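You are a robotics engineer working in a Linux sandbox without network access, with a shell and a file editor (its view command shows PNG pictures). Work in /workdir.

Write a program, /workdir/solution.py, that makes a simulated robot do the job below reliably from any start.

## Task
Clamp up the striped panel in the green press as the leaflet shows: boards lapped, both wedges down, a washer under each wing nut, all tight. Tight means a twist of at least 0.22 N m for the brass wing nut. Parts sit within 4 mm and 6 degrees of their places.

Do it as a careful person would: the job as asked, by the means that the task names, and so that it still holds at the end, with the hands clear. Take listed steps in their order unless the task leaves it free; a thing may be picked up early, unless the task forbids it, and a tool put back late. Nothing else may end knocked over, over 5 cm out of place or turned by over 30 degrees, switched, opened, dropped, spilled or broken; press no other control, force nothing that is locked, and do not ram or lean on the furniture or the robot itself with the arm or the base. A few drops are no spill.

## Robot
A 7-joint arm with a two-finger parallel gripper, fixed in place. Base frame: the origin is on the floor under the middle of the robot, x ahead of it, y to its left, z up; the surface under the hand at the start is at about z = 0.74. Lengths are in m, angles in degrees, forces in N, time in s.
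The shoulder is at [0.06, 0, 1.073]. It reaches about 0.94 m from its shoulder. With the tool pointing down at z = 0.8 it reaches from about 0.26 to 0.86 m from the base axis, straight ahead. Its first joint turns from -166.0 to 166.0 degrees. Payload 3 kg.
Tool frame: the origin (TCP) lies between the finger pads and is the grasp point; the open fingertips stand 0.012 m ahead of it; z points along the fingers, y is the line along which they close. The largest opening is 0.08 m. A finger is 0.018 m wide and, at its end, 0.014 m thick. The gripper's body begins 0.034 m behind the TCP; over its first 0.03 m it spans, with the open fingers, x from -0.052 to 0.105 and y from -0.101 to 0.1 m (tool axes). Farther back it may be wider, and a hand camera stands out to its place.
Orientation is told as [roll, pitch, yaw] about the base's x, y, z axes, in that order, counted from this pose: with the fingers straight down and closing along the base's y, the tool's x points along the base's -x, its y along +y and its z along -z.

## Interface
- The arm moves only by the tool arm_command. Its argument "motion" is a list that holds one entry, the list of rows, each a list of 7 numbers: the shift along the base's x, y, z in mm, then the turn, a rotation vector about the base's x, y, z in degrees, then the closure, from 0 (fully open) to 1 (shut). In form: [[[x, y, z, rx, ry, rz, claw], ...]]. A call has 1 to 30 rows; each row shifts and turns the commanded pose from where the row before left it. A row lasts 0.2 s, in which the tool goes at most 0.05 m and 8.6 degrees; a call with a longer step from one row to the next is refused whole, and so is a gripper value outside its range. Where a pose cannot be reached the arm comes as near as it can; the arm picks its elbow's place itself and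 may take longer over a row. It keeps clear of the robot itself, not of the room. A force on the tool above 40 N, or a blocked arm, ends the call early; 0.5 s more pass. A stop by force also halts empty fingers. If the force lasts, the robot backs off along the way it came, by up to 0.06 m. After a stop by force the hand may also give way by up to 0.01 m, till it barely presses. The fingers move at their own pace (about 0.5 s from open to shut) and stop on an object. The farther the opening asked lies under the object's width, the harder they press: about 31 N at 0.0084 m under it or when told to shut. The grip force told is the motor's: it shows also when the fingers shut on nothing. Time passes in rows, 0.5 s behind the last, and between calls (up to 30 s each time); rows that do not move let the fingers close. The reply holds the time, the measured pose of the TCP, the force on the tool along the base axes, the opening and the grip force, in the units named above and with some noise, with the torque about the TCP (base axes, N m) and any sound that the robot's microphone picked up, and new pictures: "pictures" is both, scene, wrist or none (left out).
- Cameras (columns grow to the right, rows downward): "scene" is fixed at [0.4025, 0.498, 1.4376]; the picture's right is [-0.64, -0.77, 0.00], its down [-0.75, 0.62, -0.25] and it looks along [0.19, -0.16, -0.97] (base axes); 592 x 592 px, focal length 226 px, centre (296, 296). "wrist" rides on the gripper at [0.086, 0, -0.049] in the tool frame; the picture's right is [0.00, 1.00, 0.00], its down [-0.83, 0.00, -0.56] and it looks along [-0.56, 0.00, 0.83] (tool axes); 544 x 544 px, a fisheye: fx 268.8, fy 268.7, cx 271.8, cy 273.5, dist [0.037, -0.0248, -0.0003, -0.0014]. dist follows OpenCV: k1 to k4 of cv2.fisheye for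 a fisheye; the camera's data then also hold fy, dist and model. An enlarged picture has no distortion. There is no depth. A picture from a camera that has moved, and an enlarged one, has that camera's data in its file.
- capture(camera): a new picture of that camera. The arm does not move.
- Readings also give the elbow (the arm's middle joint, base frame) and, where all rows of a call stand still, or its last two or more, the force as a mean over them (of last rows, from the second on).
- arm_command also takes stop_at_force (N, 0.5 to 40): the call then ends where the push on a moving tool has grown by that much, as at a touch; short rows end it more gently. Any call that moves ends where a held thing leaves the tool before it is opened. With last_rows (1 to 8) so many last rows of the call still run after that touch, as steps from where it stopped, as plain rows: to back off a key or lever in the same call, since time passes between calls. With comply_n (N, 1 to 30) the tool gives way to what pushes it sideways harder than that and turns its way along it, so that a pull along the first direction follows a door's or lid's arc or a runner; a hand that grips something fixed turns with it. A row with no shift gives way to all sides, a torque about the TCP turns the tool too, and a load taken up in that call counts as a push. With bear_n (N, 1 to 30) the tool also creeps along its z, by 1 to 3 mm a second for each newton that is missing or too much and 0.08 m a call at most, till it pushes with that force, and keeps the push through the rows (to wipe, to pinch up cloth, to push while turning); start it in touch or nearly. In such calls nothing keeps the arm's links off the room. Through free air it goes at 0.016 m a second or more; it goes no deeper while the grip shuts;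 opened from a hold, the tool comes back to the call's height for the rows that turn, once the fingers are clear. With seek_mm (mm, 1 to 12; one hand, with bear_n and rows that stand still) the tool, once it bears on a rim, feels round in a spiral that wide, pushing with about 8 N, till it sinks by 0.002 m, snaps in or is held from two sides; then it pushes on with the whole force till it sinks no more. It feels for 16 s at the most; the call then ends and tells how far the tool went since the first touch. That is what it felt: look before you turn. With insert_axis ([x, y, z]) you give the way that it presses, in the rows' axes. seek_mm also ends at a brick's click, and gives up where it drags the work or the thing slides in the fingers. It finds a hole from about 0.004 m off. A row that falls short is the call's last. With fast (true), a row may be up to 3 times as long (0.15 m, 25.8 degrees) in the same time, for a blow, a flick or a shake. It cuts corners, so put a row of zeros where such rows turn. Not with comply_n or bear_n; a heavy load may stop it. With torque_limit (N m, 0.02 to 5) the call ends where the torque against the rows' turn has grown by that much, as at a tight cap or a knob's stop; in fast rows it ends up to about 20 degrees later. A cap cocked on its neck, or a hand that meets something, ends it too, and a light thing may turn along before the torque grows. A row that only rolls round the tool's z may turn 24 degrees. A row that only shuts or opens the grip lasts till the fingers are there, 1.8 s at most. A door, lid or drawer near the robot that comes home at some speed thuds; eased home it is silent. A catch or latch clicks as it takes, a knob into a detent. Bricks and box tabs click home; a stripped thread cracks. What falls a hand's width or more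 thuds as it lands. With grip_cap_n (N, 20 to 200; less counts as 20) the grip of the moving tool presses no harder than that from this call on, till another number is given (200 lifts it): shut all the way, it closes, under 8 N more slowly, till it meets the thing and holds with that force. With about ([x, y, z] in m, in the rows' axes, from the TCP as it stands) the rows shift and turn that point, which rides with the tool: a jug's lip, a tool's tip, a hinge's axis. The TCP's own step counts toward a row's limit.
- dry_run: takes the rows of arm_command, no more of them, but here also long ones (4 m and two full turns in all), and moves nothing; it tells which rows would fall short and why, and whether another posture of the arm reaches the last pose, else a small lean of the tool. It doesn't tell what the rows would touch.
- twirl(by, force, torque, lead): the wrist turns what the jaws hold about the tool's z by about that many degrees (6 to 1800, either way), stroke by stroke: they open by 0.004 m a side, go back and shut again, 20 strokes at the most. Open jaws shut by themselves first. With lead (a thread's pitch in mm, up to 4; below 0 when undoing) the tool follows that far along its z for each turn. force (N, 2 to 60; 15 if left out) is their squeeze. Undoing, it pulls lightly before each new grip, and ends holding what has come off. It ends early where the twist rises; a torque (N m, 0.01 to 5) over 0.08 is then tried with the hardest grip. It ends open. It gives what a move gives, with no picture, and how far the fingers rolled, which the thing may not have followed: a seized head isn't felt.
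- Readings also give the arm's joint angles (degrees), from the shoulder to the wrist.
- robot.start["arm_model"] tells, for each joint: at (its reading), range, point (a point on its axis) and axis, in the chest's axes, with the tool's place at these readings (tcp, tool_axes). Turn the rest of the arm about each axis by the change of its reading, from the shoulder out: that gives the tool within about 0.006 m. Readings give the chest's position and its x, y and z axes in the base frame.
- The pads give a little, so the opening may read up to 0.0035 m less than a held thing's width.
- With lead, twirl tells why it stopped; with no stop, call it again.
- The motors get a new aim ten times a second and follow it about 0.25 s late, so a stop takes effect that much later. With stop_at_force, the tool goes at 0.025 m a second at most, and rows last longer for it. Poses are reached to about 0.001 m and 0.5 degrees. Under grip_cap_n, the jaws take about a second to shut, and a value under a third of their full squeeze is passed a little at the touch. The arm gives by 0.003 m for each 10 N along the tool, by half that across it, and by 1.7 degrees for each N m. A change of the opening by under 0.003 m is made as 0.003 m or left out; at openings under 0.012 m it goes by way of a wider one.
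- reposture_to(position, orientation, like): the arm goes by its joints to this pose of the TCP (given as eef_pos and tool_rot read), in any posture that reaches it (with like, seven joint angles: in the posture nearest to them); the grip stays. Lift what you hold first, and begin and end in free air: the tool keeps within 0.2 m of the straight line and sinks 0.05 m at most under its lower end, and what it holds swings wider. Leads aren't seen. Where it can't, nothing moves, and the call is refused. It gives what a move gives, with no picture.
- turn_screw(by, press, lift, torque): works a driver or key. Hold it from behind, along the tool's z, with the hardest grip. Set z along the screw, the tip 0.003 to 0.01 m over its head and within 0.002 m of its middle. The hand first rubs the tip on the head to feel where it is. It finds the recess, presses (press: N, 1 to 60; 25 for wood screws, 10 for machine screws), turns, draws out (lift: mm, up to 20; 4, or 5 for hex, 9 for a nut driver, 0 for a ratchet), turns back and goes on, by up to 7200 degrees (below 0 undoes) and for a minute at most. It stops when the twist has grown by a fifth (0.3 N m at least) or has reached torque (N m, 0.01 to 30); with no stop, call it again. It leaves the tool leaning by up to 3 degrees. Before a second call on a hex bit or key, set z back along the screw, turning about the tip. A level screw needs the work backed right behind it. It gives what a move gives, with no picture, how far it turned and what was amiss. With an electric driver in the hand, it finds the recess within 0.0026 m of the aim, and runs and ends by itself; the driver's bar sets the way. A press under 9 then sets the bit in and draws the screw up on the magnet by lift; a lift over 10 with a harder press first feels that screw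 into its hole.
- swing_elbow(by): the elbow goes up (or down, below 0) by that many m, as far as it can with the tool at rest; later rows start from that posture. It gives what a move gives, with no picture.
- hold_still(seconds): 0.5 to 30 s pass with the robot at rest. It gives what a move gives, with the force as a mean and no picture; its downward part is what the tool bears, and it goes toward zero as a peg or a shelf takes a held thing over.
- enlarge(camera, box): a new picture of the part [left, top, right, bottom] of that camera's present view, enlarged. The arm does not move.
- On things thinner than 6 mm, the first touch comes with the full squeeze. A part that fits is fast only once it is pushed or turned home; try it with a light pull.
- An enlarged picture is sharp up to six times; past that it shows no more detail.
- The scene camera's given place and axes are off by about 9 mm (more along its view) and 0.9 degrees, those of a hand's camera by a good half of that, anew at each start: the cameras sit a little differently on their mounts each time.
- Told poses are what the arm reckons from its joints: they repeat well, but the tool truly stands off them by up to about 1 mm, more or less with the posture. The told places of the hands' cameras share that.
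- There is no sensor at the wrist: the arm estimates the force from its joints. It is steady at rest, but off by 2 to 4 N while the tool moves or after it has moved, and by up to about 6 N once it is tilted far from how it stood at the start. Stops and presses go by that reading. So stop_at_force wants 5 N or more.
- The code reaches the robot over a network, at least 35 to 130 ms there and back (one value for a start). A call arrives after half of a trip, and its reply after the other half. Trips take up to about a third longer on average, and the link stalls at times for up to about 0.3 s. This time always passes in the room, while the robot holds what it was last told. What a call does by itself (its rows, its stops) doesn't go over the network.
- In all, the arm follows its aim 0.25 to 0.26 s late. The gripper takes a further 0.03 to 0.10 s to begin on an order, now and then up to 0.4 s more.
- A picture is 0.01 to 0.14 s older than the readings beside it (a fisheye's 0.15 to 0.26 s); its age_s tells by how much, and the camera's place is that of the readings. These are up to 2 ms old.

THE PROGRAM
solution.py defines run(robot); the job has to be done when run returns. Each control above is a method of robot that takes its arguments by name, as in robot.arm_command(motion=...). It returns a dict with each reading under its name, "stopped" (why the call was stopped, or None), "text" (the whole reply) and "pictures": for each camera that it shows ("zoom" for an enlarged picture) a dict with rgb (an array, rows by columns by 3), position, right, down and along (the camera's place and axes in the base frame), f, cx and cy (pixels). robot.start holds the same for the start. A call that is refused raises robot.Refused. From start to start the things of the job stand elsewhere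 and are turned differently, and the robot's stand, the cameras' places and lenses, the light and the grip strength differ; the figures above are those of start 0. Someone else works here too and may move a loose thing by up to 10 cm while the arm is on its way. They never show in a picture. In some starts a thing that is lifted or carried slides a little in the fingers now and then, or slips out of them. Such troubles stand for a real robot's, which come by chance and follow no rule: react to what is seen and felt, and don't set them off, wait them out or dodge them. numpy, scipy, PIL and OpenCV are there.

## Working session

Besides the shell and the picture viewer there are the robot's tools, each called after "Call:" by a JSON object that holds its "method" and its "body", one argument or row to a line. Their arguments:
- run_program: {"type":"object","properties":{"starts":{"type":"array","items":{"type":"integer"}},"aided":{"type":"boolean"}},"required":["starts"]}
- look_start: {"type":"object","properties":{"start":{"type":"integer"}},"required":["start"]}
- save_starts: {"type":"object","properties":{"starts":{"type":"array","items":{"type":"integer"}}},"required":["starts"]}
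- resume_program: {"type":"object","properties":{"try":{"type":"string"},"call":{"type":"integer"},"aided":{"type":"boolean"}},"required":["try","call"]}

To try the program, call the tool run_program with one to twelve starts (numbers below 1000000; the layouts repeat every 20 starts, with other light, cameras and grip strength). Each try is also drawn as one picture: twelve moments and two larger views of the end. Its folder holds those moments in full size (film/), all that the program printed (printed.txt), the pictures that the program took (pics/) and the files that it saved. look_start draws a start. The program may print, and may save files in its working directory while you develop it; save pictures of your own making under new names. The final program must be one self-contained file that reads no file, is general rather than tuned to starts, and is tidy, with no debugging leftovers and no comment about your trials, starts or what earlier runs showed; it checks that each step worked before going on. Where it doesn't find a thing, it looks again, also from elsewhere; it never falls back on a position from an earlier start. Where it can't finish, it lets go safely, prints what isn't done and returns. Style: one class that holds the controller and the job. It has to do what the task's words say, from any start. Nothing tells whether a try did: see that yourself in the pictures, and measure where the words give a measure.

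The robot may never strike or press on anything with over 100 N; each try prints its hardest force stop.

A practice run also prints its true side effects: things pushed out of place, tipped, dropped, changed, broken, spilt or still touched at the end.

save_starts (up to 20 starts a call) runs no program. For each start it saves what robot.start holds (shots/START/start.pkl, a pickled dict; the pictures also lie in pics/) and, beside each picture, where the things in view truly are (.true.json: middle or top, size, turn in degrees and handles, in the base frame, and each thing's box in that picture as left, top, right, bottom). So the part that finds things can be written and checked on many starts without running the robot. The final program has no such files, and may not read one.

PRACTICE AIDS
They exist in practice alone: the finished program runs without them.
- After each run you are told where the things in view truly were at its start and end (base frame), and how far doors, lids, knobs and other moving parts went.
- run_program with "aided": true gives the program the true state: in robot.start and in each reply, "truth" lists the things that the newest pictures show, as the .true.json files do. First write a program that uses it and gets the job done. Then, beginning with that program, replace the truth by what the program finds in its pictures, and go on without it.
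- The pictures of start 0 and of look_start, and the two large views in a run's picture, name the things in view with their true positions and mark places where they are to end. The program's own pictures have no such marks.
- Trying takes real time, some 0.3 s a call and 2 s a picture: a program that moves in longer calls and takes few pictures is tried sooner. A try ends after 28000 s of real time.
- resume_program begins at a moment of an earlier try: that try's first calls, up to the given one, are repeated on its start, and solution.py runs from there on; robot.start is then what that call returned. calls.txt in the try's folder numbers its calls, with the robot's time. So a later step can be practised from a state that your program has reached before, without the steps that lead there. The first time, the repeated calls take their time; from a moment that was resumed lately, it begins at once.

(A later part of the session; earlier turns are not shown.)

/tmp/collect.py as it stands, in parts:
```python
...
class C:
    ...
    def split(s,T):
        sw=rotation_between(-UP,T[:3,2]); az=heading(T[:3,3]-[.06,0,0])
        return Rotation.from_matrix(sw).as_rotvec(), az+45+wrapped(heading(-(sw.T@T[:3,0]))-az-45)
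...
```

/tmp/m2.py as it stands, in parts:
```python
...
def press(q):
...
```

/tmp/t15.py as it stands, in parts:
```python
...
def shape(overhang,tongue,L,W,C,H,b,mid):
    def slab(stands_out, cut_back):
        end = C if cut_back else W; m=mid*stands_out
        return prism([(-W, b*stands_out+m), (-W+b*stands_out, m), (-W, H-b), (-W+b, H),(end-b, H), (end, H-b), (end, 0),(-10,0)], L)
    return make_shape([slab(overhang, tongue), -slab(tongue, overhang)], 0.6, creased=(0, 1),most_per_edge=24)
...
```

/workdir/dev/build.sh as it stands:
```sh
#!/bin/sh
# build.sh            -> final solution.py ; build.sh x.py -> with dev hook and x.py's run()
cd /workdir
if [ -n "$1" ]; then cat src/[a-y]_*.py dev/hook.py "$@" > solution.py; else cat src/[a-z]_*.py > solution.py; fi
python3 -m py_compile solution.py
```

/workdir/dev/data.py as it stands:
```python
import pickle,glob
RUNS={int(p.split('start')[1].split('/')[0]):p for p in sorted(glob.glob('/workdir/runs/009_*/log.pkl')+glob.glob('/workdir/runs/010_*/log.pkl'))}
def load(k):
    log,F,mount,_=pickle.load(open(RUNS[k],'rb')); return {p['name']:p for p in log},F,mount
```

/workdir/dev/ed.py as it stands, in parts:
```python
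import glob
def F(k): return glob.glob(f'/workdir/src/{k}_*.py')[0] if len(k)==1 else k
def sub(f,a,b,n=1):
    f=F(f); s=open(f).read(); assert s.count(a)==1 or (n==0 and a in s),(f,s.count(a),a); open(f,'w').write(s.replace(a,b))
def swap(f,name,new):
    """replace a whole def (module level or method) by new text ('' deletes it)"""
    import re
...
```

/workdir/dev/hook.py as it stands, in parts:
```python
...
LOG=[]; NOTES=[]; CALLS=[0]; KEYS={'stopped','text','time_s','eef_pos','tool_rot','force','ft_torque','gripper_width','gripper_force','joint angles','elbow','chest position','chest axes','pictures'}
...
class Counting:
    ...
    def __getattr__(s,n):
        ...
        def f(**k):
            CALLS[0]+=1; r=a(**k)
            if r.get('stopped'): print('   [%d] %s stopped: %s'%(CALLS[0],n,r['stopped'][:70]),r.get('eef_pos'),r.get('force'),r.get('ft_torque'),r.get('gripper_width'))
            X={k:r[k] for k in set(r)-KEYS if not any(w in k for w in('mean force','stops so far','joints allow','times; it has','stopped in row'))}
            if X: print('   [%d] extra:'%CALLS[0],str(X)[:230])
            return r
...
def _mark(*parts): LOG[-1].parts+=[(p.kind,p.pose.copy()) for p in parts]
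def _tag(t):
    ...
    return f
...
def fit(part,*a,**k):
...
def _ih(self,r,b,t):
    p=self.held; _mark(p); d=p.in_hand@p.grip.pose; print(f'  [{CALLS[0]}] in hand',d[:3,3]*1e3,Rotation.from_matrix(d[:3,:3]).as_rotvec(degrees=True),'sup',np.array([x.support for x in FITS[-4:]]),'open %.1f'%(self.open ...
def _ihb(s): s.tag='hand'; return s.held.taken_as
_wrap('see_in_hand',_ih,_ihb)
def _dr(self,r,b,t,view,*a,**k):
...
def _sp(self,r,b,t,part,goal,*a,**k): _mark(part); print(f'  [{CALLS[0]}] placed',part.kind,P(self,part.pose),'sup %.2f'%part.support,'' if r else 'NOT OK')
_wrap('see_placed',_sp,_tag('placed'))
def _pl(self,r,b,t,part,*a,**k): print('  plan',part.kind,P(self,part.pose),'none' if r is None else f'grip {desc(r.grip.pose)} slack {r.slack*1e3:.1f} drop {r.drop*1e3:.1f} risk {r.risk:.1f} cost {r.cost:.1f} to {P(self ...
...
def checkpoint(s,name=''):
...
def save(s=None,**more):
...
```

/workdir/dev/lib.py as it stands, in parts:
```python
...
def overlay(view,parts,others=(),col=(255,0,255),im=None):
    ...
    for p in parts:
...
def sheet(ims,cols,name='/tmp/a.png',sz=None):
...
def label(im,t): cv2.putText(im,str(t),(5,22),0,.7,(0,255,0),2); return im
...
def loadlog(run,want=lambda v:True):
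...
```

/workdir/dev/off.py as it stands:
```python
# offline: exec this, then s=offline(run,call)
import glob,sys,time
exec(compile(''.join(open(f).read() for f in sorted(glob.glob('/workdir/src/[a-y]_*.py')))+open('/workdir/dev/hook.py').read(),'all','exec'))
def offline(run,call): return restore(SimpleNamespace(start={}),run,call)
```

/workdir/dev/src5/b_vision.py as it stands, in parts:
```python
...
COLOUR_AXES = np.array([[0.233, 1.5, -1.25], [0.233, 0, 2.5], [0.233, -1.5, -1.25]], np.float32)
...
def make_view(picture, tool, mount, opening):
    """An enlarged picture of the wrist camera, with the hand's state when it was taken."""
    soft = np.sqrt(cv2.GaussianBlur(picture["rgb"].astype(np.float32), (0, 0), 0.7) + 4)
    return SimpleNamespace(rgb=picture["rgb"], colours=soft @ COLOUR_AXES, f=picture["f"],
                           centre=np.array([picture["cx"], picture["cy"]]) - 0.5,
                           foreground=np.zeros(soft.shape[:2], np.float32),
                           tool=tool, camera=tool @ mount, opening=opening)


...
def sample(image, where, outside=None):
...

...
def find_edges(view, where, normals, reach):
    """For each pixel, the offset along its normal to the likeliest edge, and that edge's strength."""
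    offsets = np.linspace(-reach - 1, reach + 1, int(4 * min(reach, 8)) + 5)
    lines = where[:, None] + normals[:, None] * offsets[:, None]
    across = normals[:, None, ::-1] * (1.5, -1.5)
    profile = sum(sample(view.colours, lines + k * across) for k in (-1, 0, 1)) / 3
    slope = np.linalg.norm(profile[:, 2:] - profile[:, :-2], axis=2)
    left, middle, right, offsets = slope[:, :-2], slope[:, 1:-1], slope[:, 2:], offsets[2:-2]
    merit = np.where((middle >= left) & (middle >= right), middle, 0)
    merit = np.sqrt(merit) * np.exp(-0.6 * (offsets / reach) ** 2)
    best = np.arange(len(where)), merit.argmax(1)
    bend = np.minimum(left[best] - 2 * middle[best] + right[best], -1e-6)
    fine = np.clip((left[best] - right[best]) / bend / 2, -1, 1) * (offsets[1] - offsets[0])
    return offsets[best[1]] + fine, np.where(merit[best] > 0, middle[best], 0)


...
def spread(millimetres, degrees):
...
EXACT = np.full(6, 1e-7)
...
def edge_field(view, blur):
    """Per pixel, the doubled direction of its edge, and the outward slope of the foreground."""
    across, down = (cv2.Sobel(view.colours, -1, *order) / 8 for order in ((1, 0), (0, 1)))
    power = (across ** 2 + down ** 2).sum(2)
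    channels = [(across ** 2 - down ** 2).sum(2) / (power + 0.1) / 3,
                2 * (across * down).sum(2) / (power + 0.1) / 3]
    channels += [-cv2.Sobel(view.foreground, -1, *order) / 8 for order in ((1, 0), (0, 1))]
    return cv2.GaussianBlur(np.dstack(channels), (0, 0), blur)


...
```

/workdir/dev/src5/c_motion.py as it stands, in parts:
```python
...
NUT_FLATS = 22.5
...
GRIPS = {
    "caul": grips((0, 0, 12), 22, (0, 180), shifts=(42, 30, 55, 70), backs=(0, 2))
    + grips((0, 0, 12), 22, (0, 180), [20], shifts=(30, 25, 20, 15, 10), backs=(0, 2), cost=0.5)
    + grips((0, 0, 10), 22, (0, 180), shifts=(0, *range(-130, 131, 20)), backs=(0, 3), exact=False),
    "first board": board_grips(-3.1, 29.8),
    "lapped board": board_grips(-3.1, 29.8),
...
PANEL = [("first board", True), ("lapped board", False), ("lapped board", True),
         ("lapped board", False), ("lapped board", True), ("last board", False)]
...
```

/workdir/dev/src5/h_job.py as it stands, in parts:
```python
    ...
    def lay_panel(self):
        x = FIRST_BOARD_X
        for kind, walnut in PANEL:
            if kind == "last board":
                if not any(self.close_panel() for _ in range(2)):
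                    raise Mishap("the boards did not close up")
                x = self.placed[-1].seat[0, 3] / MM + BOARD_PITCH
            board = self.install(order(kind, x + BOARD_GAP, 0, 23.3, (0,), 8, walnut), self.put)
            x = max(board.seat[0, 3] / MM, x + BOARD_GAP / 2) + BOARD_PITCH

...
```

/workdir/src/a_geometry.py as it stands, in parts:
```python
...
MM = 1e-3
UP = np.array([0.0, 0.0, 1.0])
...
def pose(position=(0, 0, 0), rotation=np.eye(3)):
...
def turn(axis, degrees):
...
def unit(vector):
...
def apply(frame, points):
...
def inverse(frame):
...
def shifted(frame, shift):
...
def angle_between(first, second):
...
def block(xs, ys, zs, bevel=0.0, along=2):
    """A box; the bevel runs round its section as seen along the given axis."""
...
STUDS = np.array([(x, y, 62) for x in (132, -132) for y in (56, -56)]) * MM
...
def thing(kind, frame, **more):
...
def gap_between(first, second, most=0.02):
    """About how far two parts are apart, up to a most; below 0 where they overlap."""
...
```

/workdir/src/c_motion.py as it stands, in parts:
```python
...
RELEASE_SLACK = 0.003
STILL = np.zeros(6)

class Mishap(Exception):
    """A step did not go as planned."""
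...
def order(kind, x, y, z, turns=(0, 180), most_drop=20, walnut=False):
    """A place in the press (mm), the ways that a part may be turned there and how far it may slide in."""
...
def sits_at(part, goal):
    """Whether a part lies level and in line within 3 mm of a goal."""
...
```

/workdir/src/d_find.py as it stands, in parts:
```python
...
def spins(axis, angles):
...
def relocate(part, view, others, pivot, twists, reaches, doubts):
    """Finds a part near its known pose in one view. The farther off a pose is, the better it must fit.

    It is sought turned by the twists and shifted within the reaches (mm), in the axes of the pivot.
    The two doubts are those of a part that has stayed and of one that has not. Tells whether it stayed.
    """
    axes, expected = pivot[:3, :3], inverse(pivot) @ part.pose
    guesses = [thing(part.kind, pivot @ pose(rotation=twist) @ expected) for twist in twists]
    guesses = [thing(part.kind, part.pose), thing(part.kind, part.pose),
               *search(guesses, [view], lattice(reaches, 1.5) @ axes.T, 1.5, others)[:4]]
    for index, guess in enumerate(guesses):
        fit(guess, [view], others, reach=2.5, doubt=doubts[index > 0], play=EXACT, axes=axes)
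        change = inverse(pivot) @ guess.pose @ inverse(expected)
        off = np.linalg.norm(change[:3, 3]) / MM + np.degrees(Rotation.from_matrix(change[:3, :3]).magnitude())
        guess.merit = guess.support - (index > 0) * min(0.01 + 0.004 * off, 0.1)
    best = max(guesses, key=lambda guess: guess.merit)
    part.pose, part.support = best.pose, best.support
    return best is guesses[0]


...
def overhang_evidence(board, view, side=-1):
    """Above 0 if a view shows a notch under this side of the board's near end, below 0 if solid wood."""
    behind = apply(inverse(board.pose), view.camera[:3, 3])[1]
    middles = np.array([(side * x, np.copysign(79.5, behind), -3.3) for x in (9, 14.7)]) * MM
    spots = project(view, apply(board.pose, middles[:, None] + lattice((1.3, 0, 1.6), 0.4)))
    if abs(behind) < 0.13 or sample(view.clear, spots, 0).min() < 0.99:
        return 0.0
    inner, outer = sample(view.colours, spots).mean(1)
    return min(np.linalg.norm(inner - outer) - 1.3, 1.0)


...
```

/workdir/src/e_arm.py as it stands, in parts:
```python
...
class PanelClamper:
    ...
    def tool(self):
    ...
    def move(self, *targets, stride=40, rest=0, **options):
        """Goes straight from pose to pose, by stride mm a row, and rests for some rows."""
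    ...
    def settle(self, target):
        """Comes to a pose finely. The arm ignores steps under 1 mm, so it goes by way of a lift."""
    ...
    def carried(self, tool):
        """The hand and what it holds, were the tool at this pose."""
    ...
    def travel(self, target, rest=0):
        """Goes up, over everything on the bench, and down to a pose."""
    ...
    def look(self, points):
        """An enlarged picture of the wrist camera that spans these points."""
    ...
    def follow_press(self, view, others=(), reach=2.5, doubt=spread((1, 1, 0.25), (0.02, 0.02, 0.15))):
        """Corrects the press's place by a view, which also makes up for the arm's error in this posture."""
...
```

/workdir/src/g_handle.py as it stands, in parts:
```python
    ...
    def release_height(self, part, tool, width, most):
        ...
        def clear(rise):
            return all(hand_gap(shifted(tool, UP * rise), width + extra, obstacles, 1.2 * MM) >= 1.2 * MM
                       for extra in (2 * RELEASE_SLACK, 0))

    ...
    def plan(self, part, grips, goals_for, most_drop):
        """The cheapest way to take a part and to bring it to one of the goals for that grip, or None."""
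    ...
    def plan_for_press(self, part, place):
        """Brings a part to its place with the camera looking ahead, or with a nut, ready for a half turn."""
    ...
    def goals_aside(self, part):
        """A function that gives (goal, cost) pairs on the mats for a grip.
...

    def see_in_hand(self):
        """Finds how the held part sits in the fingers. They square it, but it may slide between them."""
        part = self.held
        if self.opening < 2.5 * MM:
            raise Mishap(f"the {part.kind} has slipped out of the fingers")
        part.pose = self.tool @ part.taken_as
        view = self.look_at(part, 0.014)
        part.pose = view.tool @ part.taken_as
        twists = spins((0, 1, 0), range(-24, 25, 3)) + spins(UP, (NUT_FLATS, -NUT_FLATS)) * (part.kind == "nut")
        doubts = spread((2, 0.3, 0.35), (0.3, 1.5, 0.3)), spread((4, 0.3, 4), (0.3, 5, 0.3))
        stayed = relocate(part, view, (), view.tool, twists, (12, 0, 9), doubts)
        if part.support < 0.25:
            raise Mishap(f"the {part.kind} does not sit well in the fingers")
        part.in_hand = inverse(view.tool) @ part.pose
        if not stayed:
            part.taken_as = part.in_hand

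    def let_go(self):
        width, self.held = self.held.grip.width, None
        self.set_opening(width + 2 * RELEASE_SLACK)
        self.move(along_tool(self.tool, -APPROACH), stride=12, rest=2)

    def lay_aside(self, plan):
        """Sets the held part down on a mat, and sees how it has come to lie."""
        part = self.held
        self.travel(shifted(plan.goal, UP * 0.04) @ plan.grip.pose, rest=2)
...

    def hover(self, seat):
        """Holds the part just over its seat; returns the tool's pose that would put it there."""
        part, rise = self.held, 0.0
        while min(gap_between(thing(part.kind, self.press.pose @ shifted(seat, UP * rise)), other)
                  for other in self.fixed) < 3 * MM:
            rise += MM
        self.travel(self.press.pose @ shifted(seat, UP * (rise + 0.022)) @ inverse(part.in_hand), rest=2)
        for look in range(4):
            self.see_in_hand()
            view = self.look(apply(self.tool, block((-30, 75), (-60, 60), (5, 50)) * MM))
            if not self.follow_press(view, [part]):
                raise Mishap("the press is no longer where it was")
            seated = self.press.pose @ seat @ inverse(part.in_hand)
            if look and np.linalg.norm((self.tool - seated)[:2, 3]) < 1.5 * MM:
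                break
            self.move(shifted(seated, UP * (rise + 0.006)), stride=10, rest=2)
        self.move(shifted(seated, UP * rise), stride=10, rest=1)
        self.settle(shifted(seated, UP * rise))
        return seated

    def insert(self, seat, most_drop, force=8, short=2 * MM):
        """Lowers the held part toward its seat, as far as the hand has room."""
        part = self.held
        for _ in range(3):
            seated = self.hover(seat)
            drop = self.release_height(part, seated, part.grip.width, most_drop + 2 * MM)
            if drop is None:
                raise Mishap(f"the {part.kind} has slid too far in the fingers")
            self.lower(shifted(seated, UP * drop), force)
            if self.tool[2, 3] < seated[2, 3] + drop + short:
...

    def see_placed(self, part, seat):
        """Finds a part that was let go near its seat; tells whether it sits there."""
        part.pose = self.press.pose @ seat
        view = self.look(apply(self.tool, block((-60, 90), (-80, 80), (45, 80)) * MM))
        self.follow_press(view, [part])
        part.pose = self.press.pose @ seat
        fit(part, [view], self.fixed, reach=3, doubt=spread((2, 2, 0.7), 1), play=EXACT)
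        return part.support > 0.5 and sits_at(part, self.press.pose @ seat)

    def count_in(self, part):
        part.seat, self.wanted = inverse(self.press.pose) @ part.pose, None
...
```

```bash
cd /workdir && cat > /tmp/v.py <<'E'
exec(open('/workdir/dev/lib.py').read())
ims=[]
for run,c,d in (('027_start0',239,(12.4,3.8,-27)),('027_start0',242,(2.7,1.5,-14)),('027_start0',301,(3.1,0,0)),('016_start0',215,(13.1,1.8,-28)),('016_start0',236,(3.2,-.5,0)),('016_start0',256,(5.3,3.5,-3))):
    v=loadlog(run,lambda v:v.tag=='hand' and v.call==c)['views'][0]; p=v.parts[0]; h=inverse(v.tool)@p.pose
    if run>'027': h=min((inverse(g.pose) for g in GRIPS[p.kind] if g.exact and round(abs(g.pose[1,3])*1e3) in(8,40)),key=lambda g:np.linalg.norm(g[:3,:3]-h[:3,:3])+10*np.linalg.norm(g[:3,3]-h[:3,3]))
    im=overlay(v,[thing(p.kind,v.tool@h)],col=(0,255,255)); overlay(v,[thing(p.kind,v.tool@pose((d[0]*MM,0,d[1]*MM),turn((0,1,0),d[2]))@h)],im=im)
    if run<'027': im=cv2.resize(im[130:450,110:430],(544,544),interpolation=cv2.INTER_CUBIC)
    ims.append(label(im,c))
sheet(ims,3)
E
python3 /tmp/v.py; grep -v extra runs/027_start0/printed.txt | grep -A12 "plan first" | head -16 | cut -c1-170
```

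```text
  plan first board [-220.91   60.23   -5.3 ] [0.5 0.  0.9] grip [-3.1 40.  14.2] [-180.    0.   90.] slack 5.0 drop 2.0 risk 0.8 cost 4.0 to [-82.5  -0.   23.3] [0. 0. 0.
  [230] again [ 0.3  -0.05  0.05] rot 0.3 sup 0.74
  [236] in hand [ 0.22 -0.03  0.13] [-0.01 -0.38  0.12] sup [0.51 0.52 0.27 0.42] open 28.8 
     press moved [-0.17 -0.23] sup 0.63
  [239] in hand [ 8.84  0.1  11.47] [ -0.04 -27.91   0.15] sup [0.44 0.58 0.47 0.51] open 28.8 SLID
     press moved [0.17 0.36] sup 0.60
  [242] in hand [16.85 -0.04 12.81] [ -0.   -22.9    0.02] sup [0.58 0.72 0.78 0.72] open 28.8 SLID
     press moved [-0.1   0.13] sup 0.76
  [245] in hand [17.4  -0.01 12.09] [ -0.04 -21.88   0.23] sup [0.47 0.45 0.45 0.43] open 28.8 
     press moved [0. 0.] sup 0.12
A try with the first board failed: the press is no longer where it was.
  [251] in hand [ 8.54 -0.17  1.68] [ 0.07 -6.56 -0.1 ] sup [0.02 0.31 0.3  0.29] open 28.8 SLID
[261] board24 first board W [348.4   -3.87  -4.54] [ -1.2   0.1 175.1] sup 0.65 [1.64 1.18 1.81 1.36] cpu 2.3 
--
  plan first board [351.82 -11.77  -4.54] [ -1.2   0.1 172.2] grip [-3.1 -8.  14.2] [180.   0. -90.] slack 5.0 drop 2.0 risk 0.8 cost 1.2 to [-82.5   0.   23.3] [0. 0. 0.
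  [267] again [ 0.65  0.22 -0.1 ] rot 1.0 sup 0.87
```

View /tmp/a.png

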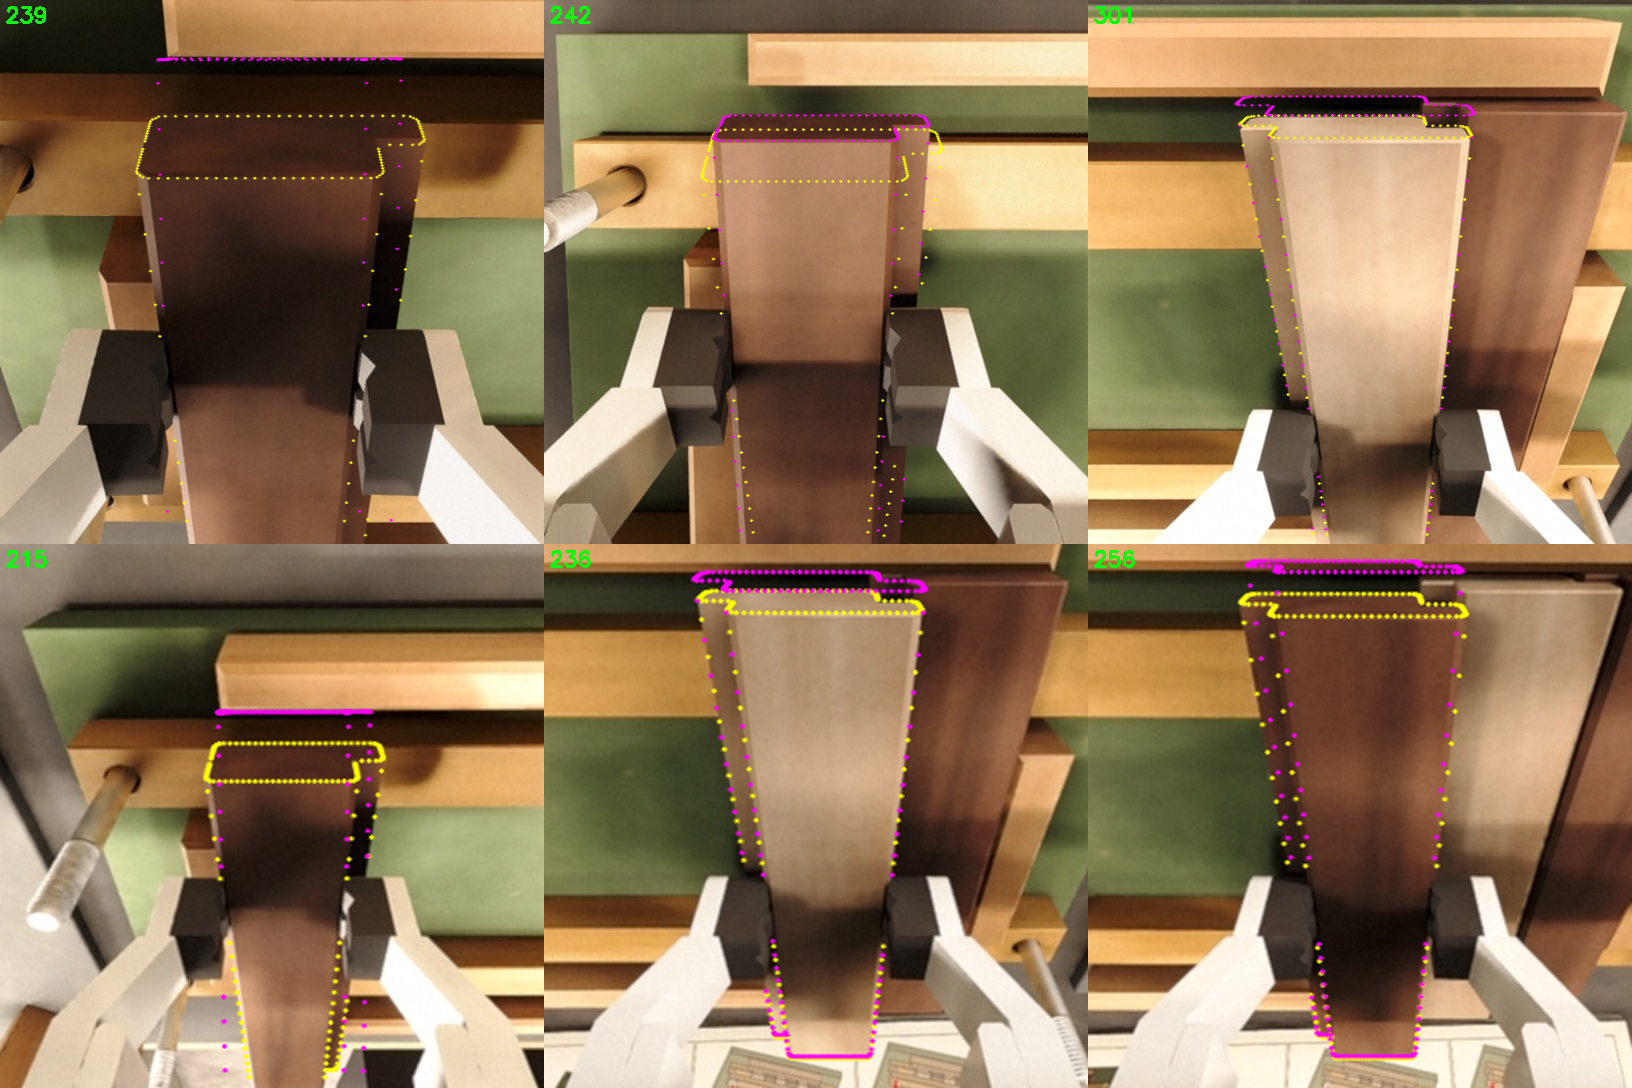

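```bash
cd /workdir && cat > /tmp/e3.py <<'E'
exec(open('/workdir/dev/ed.py').read())
sub('b','''    return SimpleNamespace(rgb=picture["rgb"], colours=soft @ COLOUR_AXES, f=picture["f"],''','''    return SimpleNamespace(rgb=picture["rgb"], layers=[soft @ COLOUR_AXES], f=picture["f"],''')
sub('b','''    """An enlarged picture of the wrist camera, with the hand's state when it was taken."""''','''    """An enlarged picture of the wrist camera, with the hand's state when it was taken.

    The layers of other pictures may be added to it; then only edges that show in all of them count.
    """''')
sub('b','''    profile = sum(sample(view.colours, lines + k * across) for k in (-1, 0, 1)) / 3
    slope = np.linalg.norm(profile[:, 2:] - profile[:, :-2], axis=2)
''','''    profiles = np.array([sum(sample(layer, lines + k * across) for k in (-1, 0, 1)) / 3 for layer in view.layers])
    slope = np.linalg.norm(profiles[:, :, 2:] - profiles[:, :, :-2], axis=3).min(0)
''')
sub('b','''    across, down = (cv2.Sobel(view.colours, -1, *order) / 8 for order in ((1, 0), (0, 1)))
    power = (across ** 2 + down ** 2).sum(2)
    channels = [(across ** 2 - down ** 2).sum(2) / (power + 0.1) / 3,
                2 * (across * down).sum(2) / (power + 0.1) / 3]
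''','''    slopes = np.array([[cv2.Sobel(layer, -1, *order) / 8 for order in ((1, 0), (0, 1))] for layer in view.layers])
    (across, down), powers = slopes[0], (slopes ** 2).sum((1, 4)) + 1e-6
    scale = powers.min(0) / (powers.min(0) + 0.1) / powers[0] / 3
    channels = [(across ** 2 - down ** 2).sum(2) * scale, 2 * (across * down).sum(2) * scale]
''')
sub('d','sample(view.colours, spots)','sample(view.layers[0], spots)')
sub('d','min(0.01 + 0.004 * off, 0.1)','min(0.02 + 0.005 * off, 0.12)')
swap('g','look_at','''
    def look_at(self, part, margin=0.01, ahead=0.03):
        """A picture of a part, or of as much of it as is not farther ahead of the fingers than this."""
        points = apply(inverse(self.tool) @ part.pose, part.shape.skin)
        points = points[points[:, 0] > min(-ahead, points[:, 0].max() - 0.06)]
        return self.look(apply(self.tool, points + margin * unit(points - points.mean(0))))
''')
swap('g','see_in_hand','''
    def see_in_hand(self):
        """Finds how the held part sits in the fingers, which square it but may let it slide.

        Between two pictures the hand comes down a little, so that only the part keeps its place in them.
        """
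        part, views = self.held, []
        for step in (None, SIDESTEP):
            if step is not None:
                self.move(self.tool @ pose(step), stride=6, rest=2)
            if self.opening < 2.5 * MM:
                raise Mishap(f"the {part.kind} has slipped out of the fingers")
            views.append(self.look_at(thing(part.kind, self.tool @ part.taken_as), 0.014, 0.09))
        view = views[1]
        view.layers += views[0].layers
        part.pose = view.tool @ part.taken_as
        twists = spins((0, 1, 0), range(-24, 25, 3)) + spins(UP, (NUT_FLATS, -NUT_FLATS)) * (part.kind == "nut")
        doubts = spread((2, 0.3, 0.35), (0.3, 1.5, 0.3)), spread((4, 0.3, 4), (0.3, 5, 0.3))
        stayed = relocate(part, view, (), view.tool, twists, (12, 0, 9), doubts)
        if part.support < 0.2:
            raise Mishap(f"the {part.kind} does not sit well in the fingers")
        part.in_hand = inverse(view.tool) @ part.pose
        if not stayed:
            part.taken_as = part.in_hand
''')
sub('c','STILL = np.zeros(6)','SIDESTEP = np.array([5, 3, 8]) * MM\nSTILL = np.zeros(6)')
swap('g','hover','''
    def hover(self, seat):
        """Holds the part just over its seat; returns the tool's pose that would put it there."""
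        part, rise = self.held, 0.0

        def tool_over_seat(height):
            return self.press.pose @ shifted(seat, UP * height) @ inverse(part.in_hand)

        def check_press():
            part.pose = self.tool @ part.in_hand
            view = self.look(apply(self.tool, block((-30, 75), (-60, 60), (5, 50)) * MM))
            if not self.follow_press(view, [part]):
                raise Mishap("the press is no longer where it was")

        while min(gap_between(self.carried(tool_over_seat(rise))[-1], other) for other in self.fixed) < 3 * MM:
            rise += MM
        self.travel(tool_over_seat(rise + 0.03), rest=2)
        check_press()
        for _ in range(3):
            before = part.in_hand
            self.move(tool_over_seat(rise + 0.012) @ pose(-SIDESTEP), stride=6, rest=2)
            check_press()
            self.see_in_hand()
            if angle_between(before[:3, 2], part.in_hand[:3, 2]) < 4:
                break
        self.move(tool_over_seat(rise + 0.006), tool_over_seat(rise), stride=6, rest=1)
        self.settle(tool_over_seat(rise))
        return tool_over_seat(0)
''')
swap('g','see_placed','''
    def see_placed(self, part, seat):
        """Finds a part that was let go near its seat; tells whether it sits there."""
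        part.pose = self.press.pose @ seat
        view = self.look(apply(self.tool, block((-60, 90), (-80, 80), (45, 80)) * MM))
        self.follow_press(view, [part])
        part.pose = self.press.pose @ seat
        fit(part, [view], self.fixed, reach=3, doubt=spread((2, 2, 0.7), 1), play=EXACT)
        return part.support > 0.33 and sits_at(part, self.press.pose @ seat)
''')
sub('g','obstacles, 1.2 * MM) >= 1.2 * MM','obstacles, 2.2 * MM) >= 2.2 * MM')
sub('h','23.3, (0,), 8, walnut','23.3, (0,), 9, walnut')
H='/workdir/dev/hook.py'
sub(H,"np.array([x.support for x in FITS[-4:]]),'open","np.array([x.support for x in FITS[-6:]]),'open")
sub(H,"def _ihb(s): s.tag='hand'; return s.held.taken_as","def _ihb(s): s.tag='hand'; return s.held.taken_as\n_wrap('hover',None,_tag('hover'))")
sub(H,"p=self.held; _mark(p);","p=self.held; _mark(p); LOG[-1].expected=b; self.tag='hover';")
sub(H,"'times; it has',","'times; it has','taken',")
E
python3 /tmp/e3.py; grep -n "colours" src/[ab]_*.py dev/*.py | grep -v log_colours | head; cat > /tmp/t.py <<'E'
exec(open('/workdir/dev/off.py').read())
import io,contextlib,os
for r in sorted(glob.glob('/workdir/runs/028*')):
    ck=glob.glob(r+'/ck_*')
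    if not ck: continue
    s=offline(os.path.basename(r),int(ck[0].split('_')[-1][:-4])); out=[]
    orders=[order('caul',0,y,8.3) for y in(56,-56)]+[order(k,-82.5+30.3*i,0,23.3,(0,),9,w) for i,(k,w) in enumerate(PANEL)]+[order('wedge',97.4,y,30,most_drop=8) for y in(22,-22)]+[order('caul',0,y,38.3) for y in(56,-56)]+[order('washer',x,y,48.4,range(0,360,15),8) for x,y,_ in STUDS/MM]+[order('nut',x,y,63.1,range(0,360,15),0) for x,y,_ in STUDS/MM]
    for o in orders:
        parts=[p for p in s.loose if (p.kind,p.walnut)==(o.kind,o.walnut)]
        if not parts: out.append('MISSING'); continue
        with contextlib.redirect_stdout(io.StringIO()):
            plans=[]
            for p in parts:
                if all(q.risk>.8 for q in plans): plans+=filter(None,[s.plan_for_press(p,o)])
            tag=''
            for p in parts:
                if not plans: tag='ASIDE'; plans+=filter(None,[s.plan(p,GRIPS[p.kind],s.goals_aside(p),3*MM)])
        if not plans: out.append(o.kind[0]+':NONE'); p=parts[0]
        else: q=min(plans,key=lambda q:q.cost); p=q.part; out.append(f'{o.kind[0]}{tag}:{q.drop*1e3:.0f}'+(f'r{q.risk:.1f}' if q.risk>1 else '')+(f'c{q.cost:.0f}' if tag else ''))
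        s.loose.remove(p); p.pose=s.press.pose@shifted(o.seats[0],UP*{'wedge':-.0035,'nut':-.007}.get(o.kind,0)); s.count_in(p)
    print(r[-2:],' '.join(out))
E
time python3 /tmp/t.py; cp /tmp/t.py dev/plans.py
```

```text
21 c:16 c:16 f:3 l:7 l:7 l:7 l:7 l:7 w:0 w:NONE c:0 cASIDE:0c8 w:2 w:2 w:2 w:2 n:0 n:0 n:0r1.1 nASIDE:0c3
22 c:16 c:16 f:3 l:7 l:7 MISSING l:0 l:7 w:0 w:0 c:0 c:0 w:2 w:2 w:2 w:2 n:0 n:0 nASIDE:0c2 nASIDE:0c4
23 c:16 c:16 f:3 l:7 l:7 l:7r1.5 l:7 l:7 w:0 w:0 c:0 c:0 w:2r1.3 w:2r1.4 w:2r1.4 w:2r1.5 n:0 n:0 n:0 nASIDE:0c3
24 c:16 c:16 f:3 l:7 l:7 l:7 l:7 l:7 w:0 w:0 c:0 c:NONE w:2 w:2 w:2 w:2 n:0 n:0 n:0r1.0 nASIDE:0c3
26 c:16 c:16 f:3 l:7 l:7 l:7 l:7 l:7 w:0 wASIDE:0r1.9c7 c:0 c:0 w:2 w:2 w:2 w:2 n:0 n:0 nASIDE:0c3 nASIDE:1r2.4c43
28 c:16 c:16 f:3 l:7 l:7 l:7 MISSING l:3 w:0 w:0 c:0 cASIDE:0r1.0c9 w:2 w:2 w:2 w:2 n:0 n:0 nASIDE:0c38 n:NONE
29 c:16 c:16 f:3 l:7 l:7 lASIDE:0r1.1c7 l:7 l:7 w:0 w:0 c:0 cASIDE:0c6 w:2 w:2 w:2 w:2 n:0 n:0 n:0 nASIDE:0c2
30 c:16 c:16 f:3r1.4 l:7 l:7 l:NONE l:7 l:7 w:0 w:0 c:0 c:0 w:2 w:2 w:2 w:2 n:0 n:0 n:0 n:0r2.3
real	1m31.939s
user	1m31.397s
sys	0m0.547s
```

```bash
cd /workdir && cat >> dev/hook.py <<'E'
def quietly(s,job):
    import contextlib
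    with open('out.txt','w',buffering=1) as out, contextlib.redirect_stdout(out):
        try: job()
        except Exception: print(_tb.format_exc().strip())
        finally: checkpoint(s,'end'); save(s)
    L=open('out.txt').read().splitlines(); print('failed tries',sum(l.startswith('A try') for l in L),'|',L[-2][:150],'|',L[-1])
E
cat > dev/full.py <<'E'
def run(robot):
    s=PanelClamper(Counting(robot)); quietly(s,s.work)
E
dev/build.sh dev/full.py
```

```text
(no output)
```

Call:
{"method": "run_program", "body": {
  "starts": [31,34,40,38,23,29]
}}

```text
start 31: the program ran to its end; ended at 64 s after 42 calls; force stops 0; side effects: none; picture: runs/029_start31/film.png
truly, at the start (base frame, m): walnut edge board middle [0.444, 0.538, 0.755], turned -87.0 degrees; pale lapped board middle [0.436, 0.729, 0.755], turned -87.0 degrees; walnut lapped board middle [0.25, 0.631, 0.755], turned 6.0 degrees; pale lapped board middle [0.441, 0.602, 0.755], turned -87.0 degrees; walnut lapped board middle [0.438, 0.666, 0.755], turned -87.0 degrees; pale edge board middle [0.31, 0.664, 0.755], turned 3.0 degrees; beech wedge middle [0.402, 0.471, 0.766], turned 168.0 degrees; beech wedge middle [0.331, 0.551, 0.774], turned -92.0 degrees; oak caul middle [0.45, 0.076, 0.756], turned 5.0 degrees; thick washer middle [0.488, -0.128, 0.758], turned -85.0 degrees; oak caul middle [0.455, 0.028, 0.756], turned 5.0 degrees; thick washer middle [0.527, -0.124, 0.758], turned -85.0 degrees; oak caul middle [0.459, -0.02, 0.756], turned 5.0 degrees; thick washer middle [0.567, -0.121, 0.758], turned -85.0 degrees; oak caul middle [0.463, -0.067, 0.756], turned 5.0 degrees; thick washer middle [0.606, -0.117, 0.758], turned -85.0 degrees
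truly, at the end (base frame, m): walnut edge board middle [0.444, 0.538, 0.755], turned -87.0 degrees; pale lapped board middle [0.436, 0.729, 0.755], turned -87.0 degrees; walnut lapped board middle [0.25, 0.631, 0.755], turned 6.0 degrees; pale lapped board middle [0.441, 0.602, 0.755], turned -87.0 degrees; walnut lapped board middle [0.438, 0.666, 0.755], turned -87.0 degrees; pale edge board middle [0.31, 0.664, 0.755], turned 3.0 degrees; beech wedge middle [0.402, 0.471, 0.766], turned 168.0 degrees; beech wedge middle [0.331, 0.551, 0.774], turned -92.0 degrees; oak caul middle [0.45, 0.076, 0.756], turned 5.0 degrees; thick washer middle [0.488, -0.128, 0.758], turned -85.0 degrees; oak caul middle [0.455, 0.028, 0.756], turned 5.0 degrees; thick washer middle [0.527, -0.124, 0.758], turned -85.0 degrees; oak caul middle [0.459, -0.02, 0.756], turned 5.0 degrees; thick washer middle [0.567, -0.121, 0.758], turned -85.0 degrees; oak caul middle [0.463, -0.067, 0.756], turned 5.0 degrees; thick washer middle [0.606, -0.117, 0.758], turned -85.0 degrees
failed tries 0 | Stopped because a viewpoint is out of reach. Not done: finding the press and the parts, the lower cauls, the boards, the wedges, the upper cauls, the  | == call 42 t=64 cpu=5 real=88 end

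start 34: the program ran to its end; ended at 2343 s after 1901 calls; force stops 0; side effects: none; picture: runs/029_start34/film.png
truly, at the start (base frame, m): walnut edge board middle [0.499, 0.424, 0.755], turned -82.0 degrees; pale lapped board middle [0.473, 0.614, 0.755], turned -82.0 degrees; walnut lapped board middle [0.285, 0.529, 0.755], turned 8.0 degrees; pale lapped board middle [0.49, 0.487, 0.755], turned -82.0 degrees; walnut lapped board middle [0.482, 0.551, 0.755], turned -82.0 degrees; pale edge board middle [0.354, 0.538, 0.755], turned 8.0 degrees; beech wedge middle [0.329, 0.406, 0.774], turned 130.0 degrees; beech wedge middle [0.279, 0.415, 0.774], turned -168.0 degrees; oak caul middle [0.486, 0.0, 0.756], turned 8.0 degrees; thick washer middle [0.536, -0.201, 0.758], turned -82.0 degrees; oak caul middle [0.493, -0.047, 0.756], turned 8.0 degrees; thick washer middle [0.575, -0.195, 0.758], turned -82.0 degrees; oak caul middle [0.5, -0.095, 0.756], turned 8.0 degrees; thick washer middle [0.614, -0.189, 0.758], turned -82.0 degrees; oak caul middle [0.507, -0.142, 0.756], turned 8.0 degrees; thick washer middle [0.653, -0.184, 0.758], turned -82.0 degrees
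truly, at the end (base frame, m): walnut edge board middle [0.454, 0.283, 0.783], turned -83.0 degrees; pale lapped board middle [0.465, 0.194, 0.783], turned -83.0 degrees; walnut lapped board middle [0.461, 0.224, 0.783], turned -83.0 degrees; pale lapped board middle [0.457, 0.253, 0.783], turned -83.0 degrees; walnut lapped board middle [0.469, 0.164, 0.783], turned -83.0 degrees; pale edge board middle [0.473, 0.134, 0.783], turned -83.0 degrees; beech wedge middle [0.454, 0.101, 0.786], turned -83.0 degrees; beech wedge middle [0.498, 0.107, 0.786], turned 98.0 degrees; oak caul middle [0.409, 0.193, 0.798], turned 97.0 degrees; thick washer middle [0.536, 0.077, 0.807], turned -61.0 degrees; oak caul middle [0.408, 0.193, 0.768], turned -83.0 degrees; thick washer middle [0.502, 0.338, 0.808], turned 1.0 degrees; oak caul middle [0.52, 0.207, 0.798], turned -82.0 degrees; thick washer middle [0.426, 0.063, 0.808], turned -61.0 degrees; oak caul middle [0.519, 0.207, 0.768], turned -83.0 degrees; thick washer middle [0.392, 0.323, 0.808], turned -74.0 degrees
failed tries 1 | Stopped because a nut does not come tight. Not done: the wing nuts. | == call 1901 t=2343 cpu=70 real=9036 end

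start 40: the program ran to its end; ended at 137 s after 91 calls; force stops 0; side effects: none; picture: runs/029_start40/film.png
truly, at the start (base frame, m): walnut edge board middle [0.543, 0.47, 0.755], turned -82.0 degrees; pale lapped board middle [0.516, 0.661, 0.755], turned -82.0 degrees; walnut lapped board middle [0.287, 0.632, 0.755], turned 0.0 degrees; pale lapped board middle [0.534, 0.534, 0.755], turned -82.0 degrees; walnut lapped board middle [0.525, 0.597, 0.755], turned -82.0 degrees; pale edge board middle [0.398, 0.583, 0.755], turned 8.0 degrees; beech wedge middle [0.335, 0.465, 0.774], turned -123.0 degrees; beech wedge middle [0.32, 0.414, 0.774], turned 31.0 degrees; oak caul middle [0.536, 0.022, 0.756], turned 2.0 degrees; thick washer middle [0.564, -0.183, 0.758], turned -88.0 degrees; oak caul middle [0.538, -0.026, 0.756], turned 2.0 degrees; thick washer middle [0.604, -0.182, 0.758], turned -88.0 degrees; oak caul middle [0.54, -0.074, 0.756], turned 2.0 degrees; thick washer middle [0.643, -0.18, 0.758], turned -88.0 degrees; oak caul middle [0.542, -0.122, 0.756], turned 2.0 degrees; thick washer middle [0.683, -0.178, 0.758], turned -88.0 degrees
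truly, at the end (base frame, m): walnut edge board middle [0.543, 0.47, 0.755], turned -82.0 degrees; pale lapped board middle [0.516, 0.661, 0.755], turned -82.0 degrees; walnut lapped board middle [0.287, 0.632, 0.755], turned 0.0 degrees; pale lapped board middle [0.534, 0.534, 0.755], turned -82.0 degrees; walnut lapped board middle [0.525, 0.597, 0.755], turned -82.0 degrees; pale edge board middle [0.398, 0.583, 0.755], turned 8.0 degrees; beech wedge middle [0.335, 0.465, 0.774], turned -123.0 degrees; beech wedge middle [0.32, 0.414, 0.774], turned 31.0 degrees; oak caul middle [0.536, 0.022, 0.756], turned 2.0 degrees; thick washer middle [0.564, -0.183, 0.758], turned -88.0 degrees; oak caul middle [0.538, -0.026, 0.756], turned 2.0 degrees; thick washer middle [0.604, -0.182, 0.758], turned -88.0 degrees; oak caul middle [0.54, -0.074, 0.756], turned 2.0 degrees; thick washer middle [0.643, -0.18, 0.758], turned -88.0 degrees; oak caul middle [0.542, -0.122, 0.756], turned 2.0 degrees; thick washer middle [0.683, -0.178, 0.758], turned -88.0 degrees
failed tries 0 | AttributeError: 'types.SimpleNamespace' object has no attribute 'walnut' | == call 91 t=137 cpu=19 real=186 end

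start 38: the program ran to its end; ended at 144 s after 91 calls; force stops 0; side effects: none; picture: runs/029_start38/film.png
truly, at the start (base frame, m): walnut edge board middle [0.25, 0.633, 0.755], turned -45.0 degrees; pale lapped board middle [0.115, 0.769, 0.755], turned -45.0 degrees; walnut lapped board middle [-0.044, 0.652, 0.755], turned 58.0 degrees; pale lapped board middle [0.205, 0.678, 0.755], turned -45.0 degrees; walnut lapped board middle [0.16, 0.724, 0.755], turned -45.0 degrees; pale edge board middle [0.066, 0.637, 0.755], turned 45.0 degrees; beech wedge middle [0.07, 0.45, 0.766], turned 124.0 degrees; beech wedge middle [0.04, 0.507, 0.774], turned 97.0 degrees; oak caul middle [0.443, 0.262, 0.748], turned 28.0 degrees; thick washer middle [0.612, 0.073, 0.758], turned -57.0 degrees; oak caul middle [0.509, 0.194, 0.756], turned 33.0 degrees; thick washer middle [0.645, 0.095, 0.758], turned -57.0 degrees; oak caul middle [0.535, 0.154, 0.756], turned 33.0 degrees; thick washer middle [0.678, 0.117, 0.758], turned -57.0 degrees; oak caul middle [0.561, 0.114, 0.756], turned 33.0 degrees; thick washer middle [0.711, 0.139, 0.758], turned -57.0 degrees
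truly, at the end (base frame, m): walnut edge board middle [0.25, 0.633, 0.755], turned -45.0 degrees; pale lapped board middle [0.115, 0.769, 0.755], turned -45.0 degrees; walnut lapped board middle [-0.044, 0.652, 0.755], turned 58.0 degrees; pale lapped board middle [0.205, 0.678, 0.755], turned -45.0 degrees; walnut lapped board middle [0.16, 0.724, 0.755], turned -45.0 degrees; pale edge board middle [0.066, 0.637, 0.755], turned 45.0 degrees; beech wedge middle [0.07, 0.45, 0.766], turned 124.0 degrees; beech wedge middle [0.04, 0.507, 0.774], turned 97.0 degrees; oak caul middle [0.443, 0.262, 0.748], turned 28.0 degrees; thick washer middle [0.612, 0.073, 0.758], turned -57.0 degrees; oak caul middle [0.509, 0.194, 0.756], turned 33.0 degrees; thick washer middle [0.645, 0.095, 0.758], turned -57.0 degrees; oak caul middle [0.535, 0.154, 0.756], turned 33.0 degrees; thick washer middle [0.678, 0.117, 0.758], turned -57.0 degrees; oak caul middle [0.561, 0.114, 0.756], turned 33.0 degrees; thick washer middle [0.711, 0.139, 0.758], turned -57.0 degrees
failed tries 0 | AttributeError: 'types.SimpleNamespace' object has no attribute 'walnut' | == call 91 t=144 cpu=17 real=190 end

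start 23: the program ran to its end; ended at 977 s after 704 calls; force stops 0; side effects: none; picture: runs/029_start23/film.png
truly, at the start (base frame, m): walnut edge board middle [0.525, 0.332, 0.755], turned -87.0 degrees; pale lapped board middle [0.506, 0.557, 0.754], turned 97.0 degrees; walnut lapped board middle [0.286, 0.435, 0.755], turned 15.0 degrees; pale lapped board middle [0.521, 0.396, 0.755], turned -87.0 degrees; walnut lapped board middle [0.518, 0.46, 0.755], turned -87.0 degrees; pale edge board middle [0.39, 0.456, 0.755], turned 3.0 degrees; beech wedge middle [0.397, 0.328, 0.774], turned -87.0 degrees; beech wedge middle [0.358, 0.316, 0.774], turned 115.0 degrees; oak caul middle [0.5, -0.11, 0.756], turned 4.0 degrees; thick washer middle [0.534, -0.314, 0.758], turned -86.0 degrees; oak caul middle [0.503, -0.158, 0.756], turned 4.0 degrees; thick washer middle [0.574, -0.311, 0.758], turned -86.0 degrees; oak caul middle [0.507, -0.206, 0.756], turned 4.0 degrees; thick washer middle [0.613, -0.308, 0.758], turned -86.0 degrees; oak caul middle [0.51, -0.254, 0.756], turned 4.0 degrees; thick washer middle [0.652, -0.306, 0.758], turned -86.0 degrees
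truly, at the end (base frame, m): walnut edge board middle [0.47, 0.201, 0.783], turned -84.0 degrees; pale lapped board middle [0.479, 0.112, 0.783], turned -84.0 degrees; walnut lapped board middle [0.476, 0.141, 0.783], turned -84.0 degrees; pale lapped board middle [0.473, 0.171, 0.783], turned -84.0 degrees; walnut lapped board middle [0.482, 0.082, 0.783], turned -84.0 degrees; pale edge board middle [0.485, 0.051, 0.783], turned -84.0 degrees; beech wedge middle [0.51, 0.023, 0.786], turned -84.0 degrees; beech wedge middle [0.466, 0.019, 0.786], turned -84.0 degrees; oak caul middle [0.423, 0.112, 0.798], turned -84.0 degrees; thick washer middle [0.52, 0.255, 0.808], turned -62.0 degrees; oak caul middle [0.423, 0.113, 0.768], turned -84.0 degrees; thick washer middle [0.547, -0.008, 0.808], turned -60.0 degrees; oak caul middle [0.534, 0.123, 0.798], turned -84.0 degrees; thick washer middle [0.436, -0.019, 0.808], turned -81.0 degrees; oak caul middle [0.534, 0.123, 0.768], turned -84.0 degrees; thick washer middle [0.408, 0.244, 0.808], turned -77.0 degrees
failed tries 2 | AttributeError: 'types.SimpleNamespace' object has no attribute 'walnut' | == call 704 t=977 cpu=50 real=1935 end

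start 29: the program ran to its end; ended at 158 s after 96 calls; force stops 0; side effects: none; picture: runs/029_start29/film.png
truly, at the start (base frame, m): walnut edge board middle [0.493, 0.464, 0.755], turned -82.0 degrees; pale lapped board middle [0.464, 0.69, 0.754], turned -61.0 degrees; walnut lapped board middle [0.278, 0.566, 0.755], turned 8.0 degrees; pale lapped board middle [0.484, 0.528, 0.755], turned -82.0 degrees; walnut lapped board middle [0.475, 0.591, 0.755], turned -82.0 degrees; pale edge board middle [0.348, 0.576, 0.755], turned 8.0 degrees; beech wedge middle [0.346, 0.435, 0.774], turned -76.0 degrees; beech wedge middle [0.262, 0.442, 0.774], turned 2.0 degrees; oak caul middle [0.526, 0.039, 0.756], turned 12.0 degrees; thick washer middle [0.588, -0.158, 0.758], turned -78.0 degrees; oak caul middle [0.536, -0.008, 0.756], turned 12.0 degrees; thick washer middle [0.627, -0.15, 0.758], turned -78.0 degrees; oak caul middle [0.546, -0.055, 0.756], turned 12.0 degrees; thick washer middle [0.665, -0.142, 0.758], turned -78.0 degrees; oak caul middle [0.556, -0.102, 0.756], turned 12.0 degrees; thick washer middle [0.704, -0.134, 0.758], turned -78.0 degrees
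truly, at the end (base frame, m): walnut edge board middle [0.493, 0.464, 0.755], turned -82.0 degrees; pale lapped board middle [0.464, 0.69, 0.754], turned -61.0 degrees; walnut lapped board middle [0.278, 0.566, 0.755], turned 8.0 degrees; pale lapped board middle [0.484, 0.528, 0.755], turned -82.0 degrees; walnut lapped board middle [0.475, 0.591, 0.755], turned -82.0 degrees; pale edge board middle [0.348, 0.576, 0.755], turned 8.0 degrees; beech wedge middle [0.346, 0.435, 0.774], turned -76.0 degrees; beech wedge middle [0.262, 0.442, 0.774], turned 2.0 degrees; oak caul middle [0.526, 0.039, 0.756], turned 12.0 degrees; thick washer middle [0.588, -0.158, 0.758], turned -78.0 degrees; oak caul middle [0.536, -0.008, 0.756], turned 12.0 degrees; thick washer middle [0.627, -0.15, 0.758], turned -78.0 degrees; oak caul middle [0.546, -0.055, 0.756], turned 12.0 degrees; thick washer middle [0.665, -0.142, 0.758], turned -78.0 degrees; oak caul middle [0.556, -0.102, 0.756], turned 12.0 degrees; thick washer middle [0.704, -0.134, 0.758], turned -78.0 degrees
failed tries 0 | AttributeError: 'types.SimpleNamespace' object has no attribute 'walnut' | == call 96 t=158 cpu=21 real=216 end
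```

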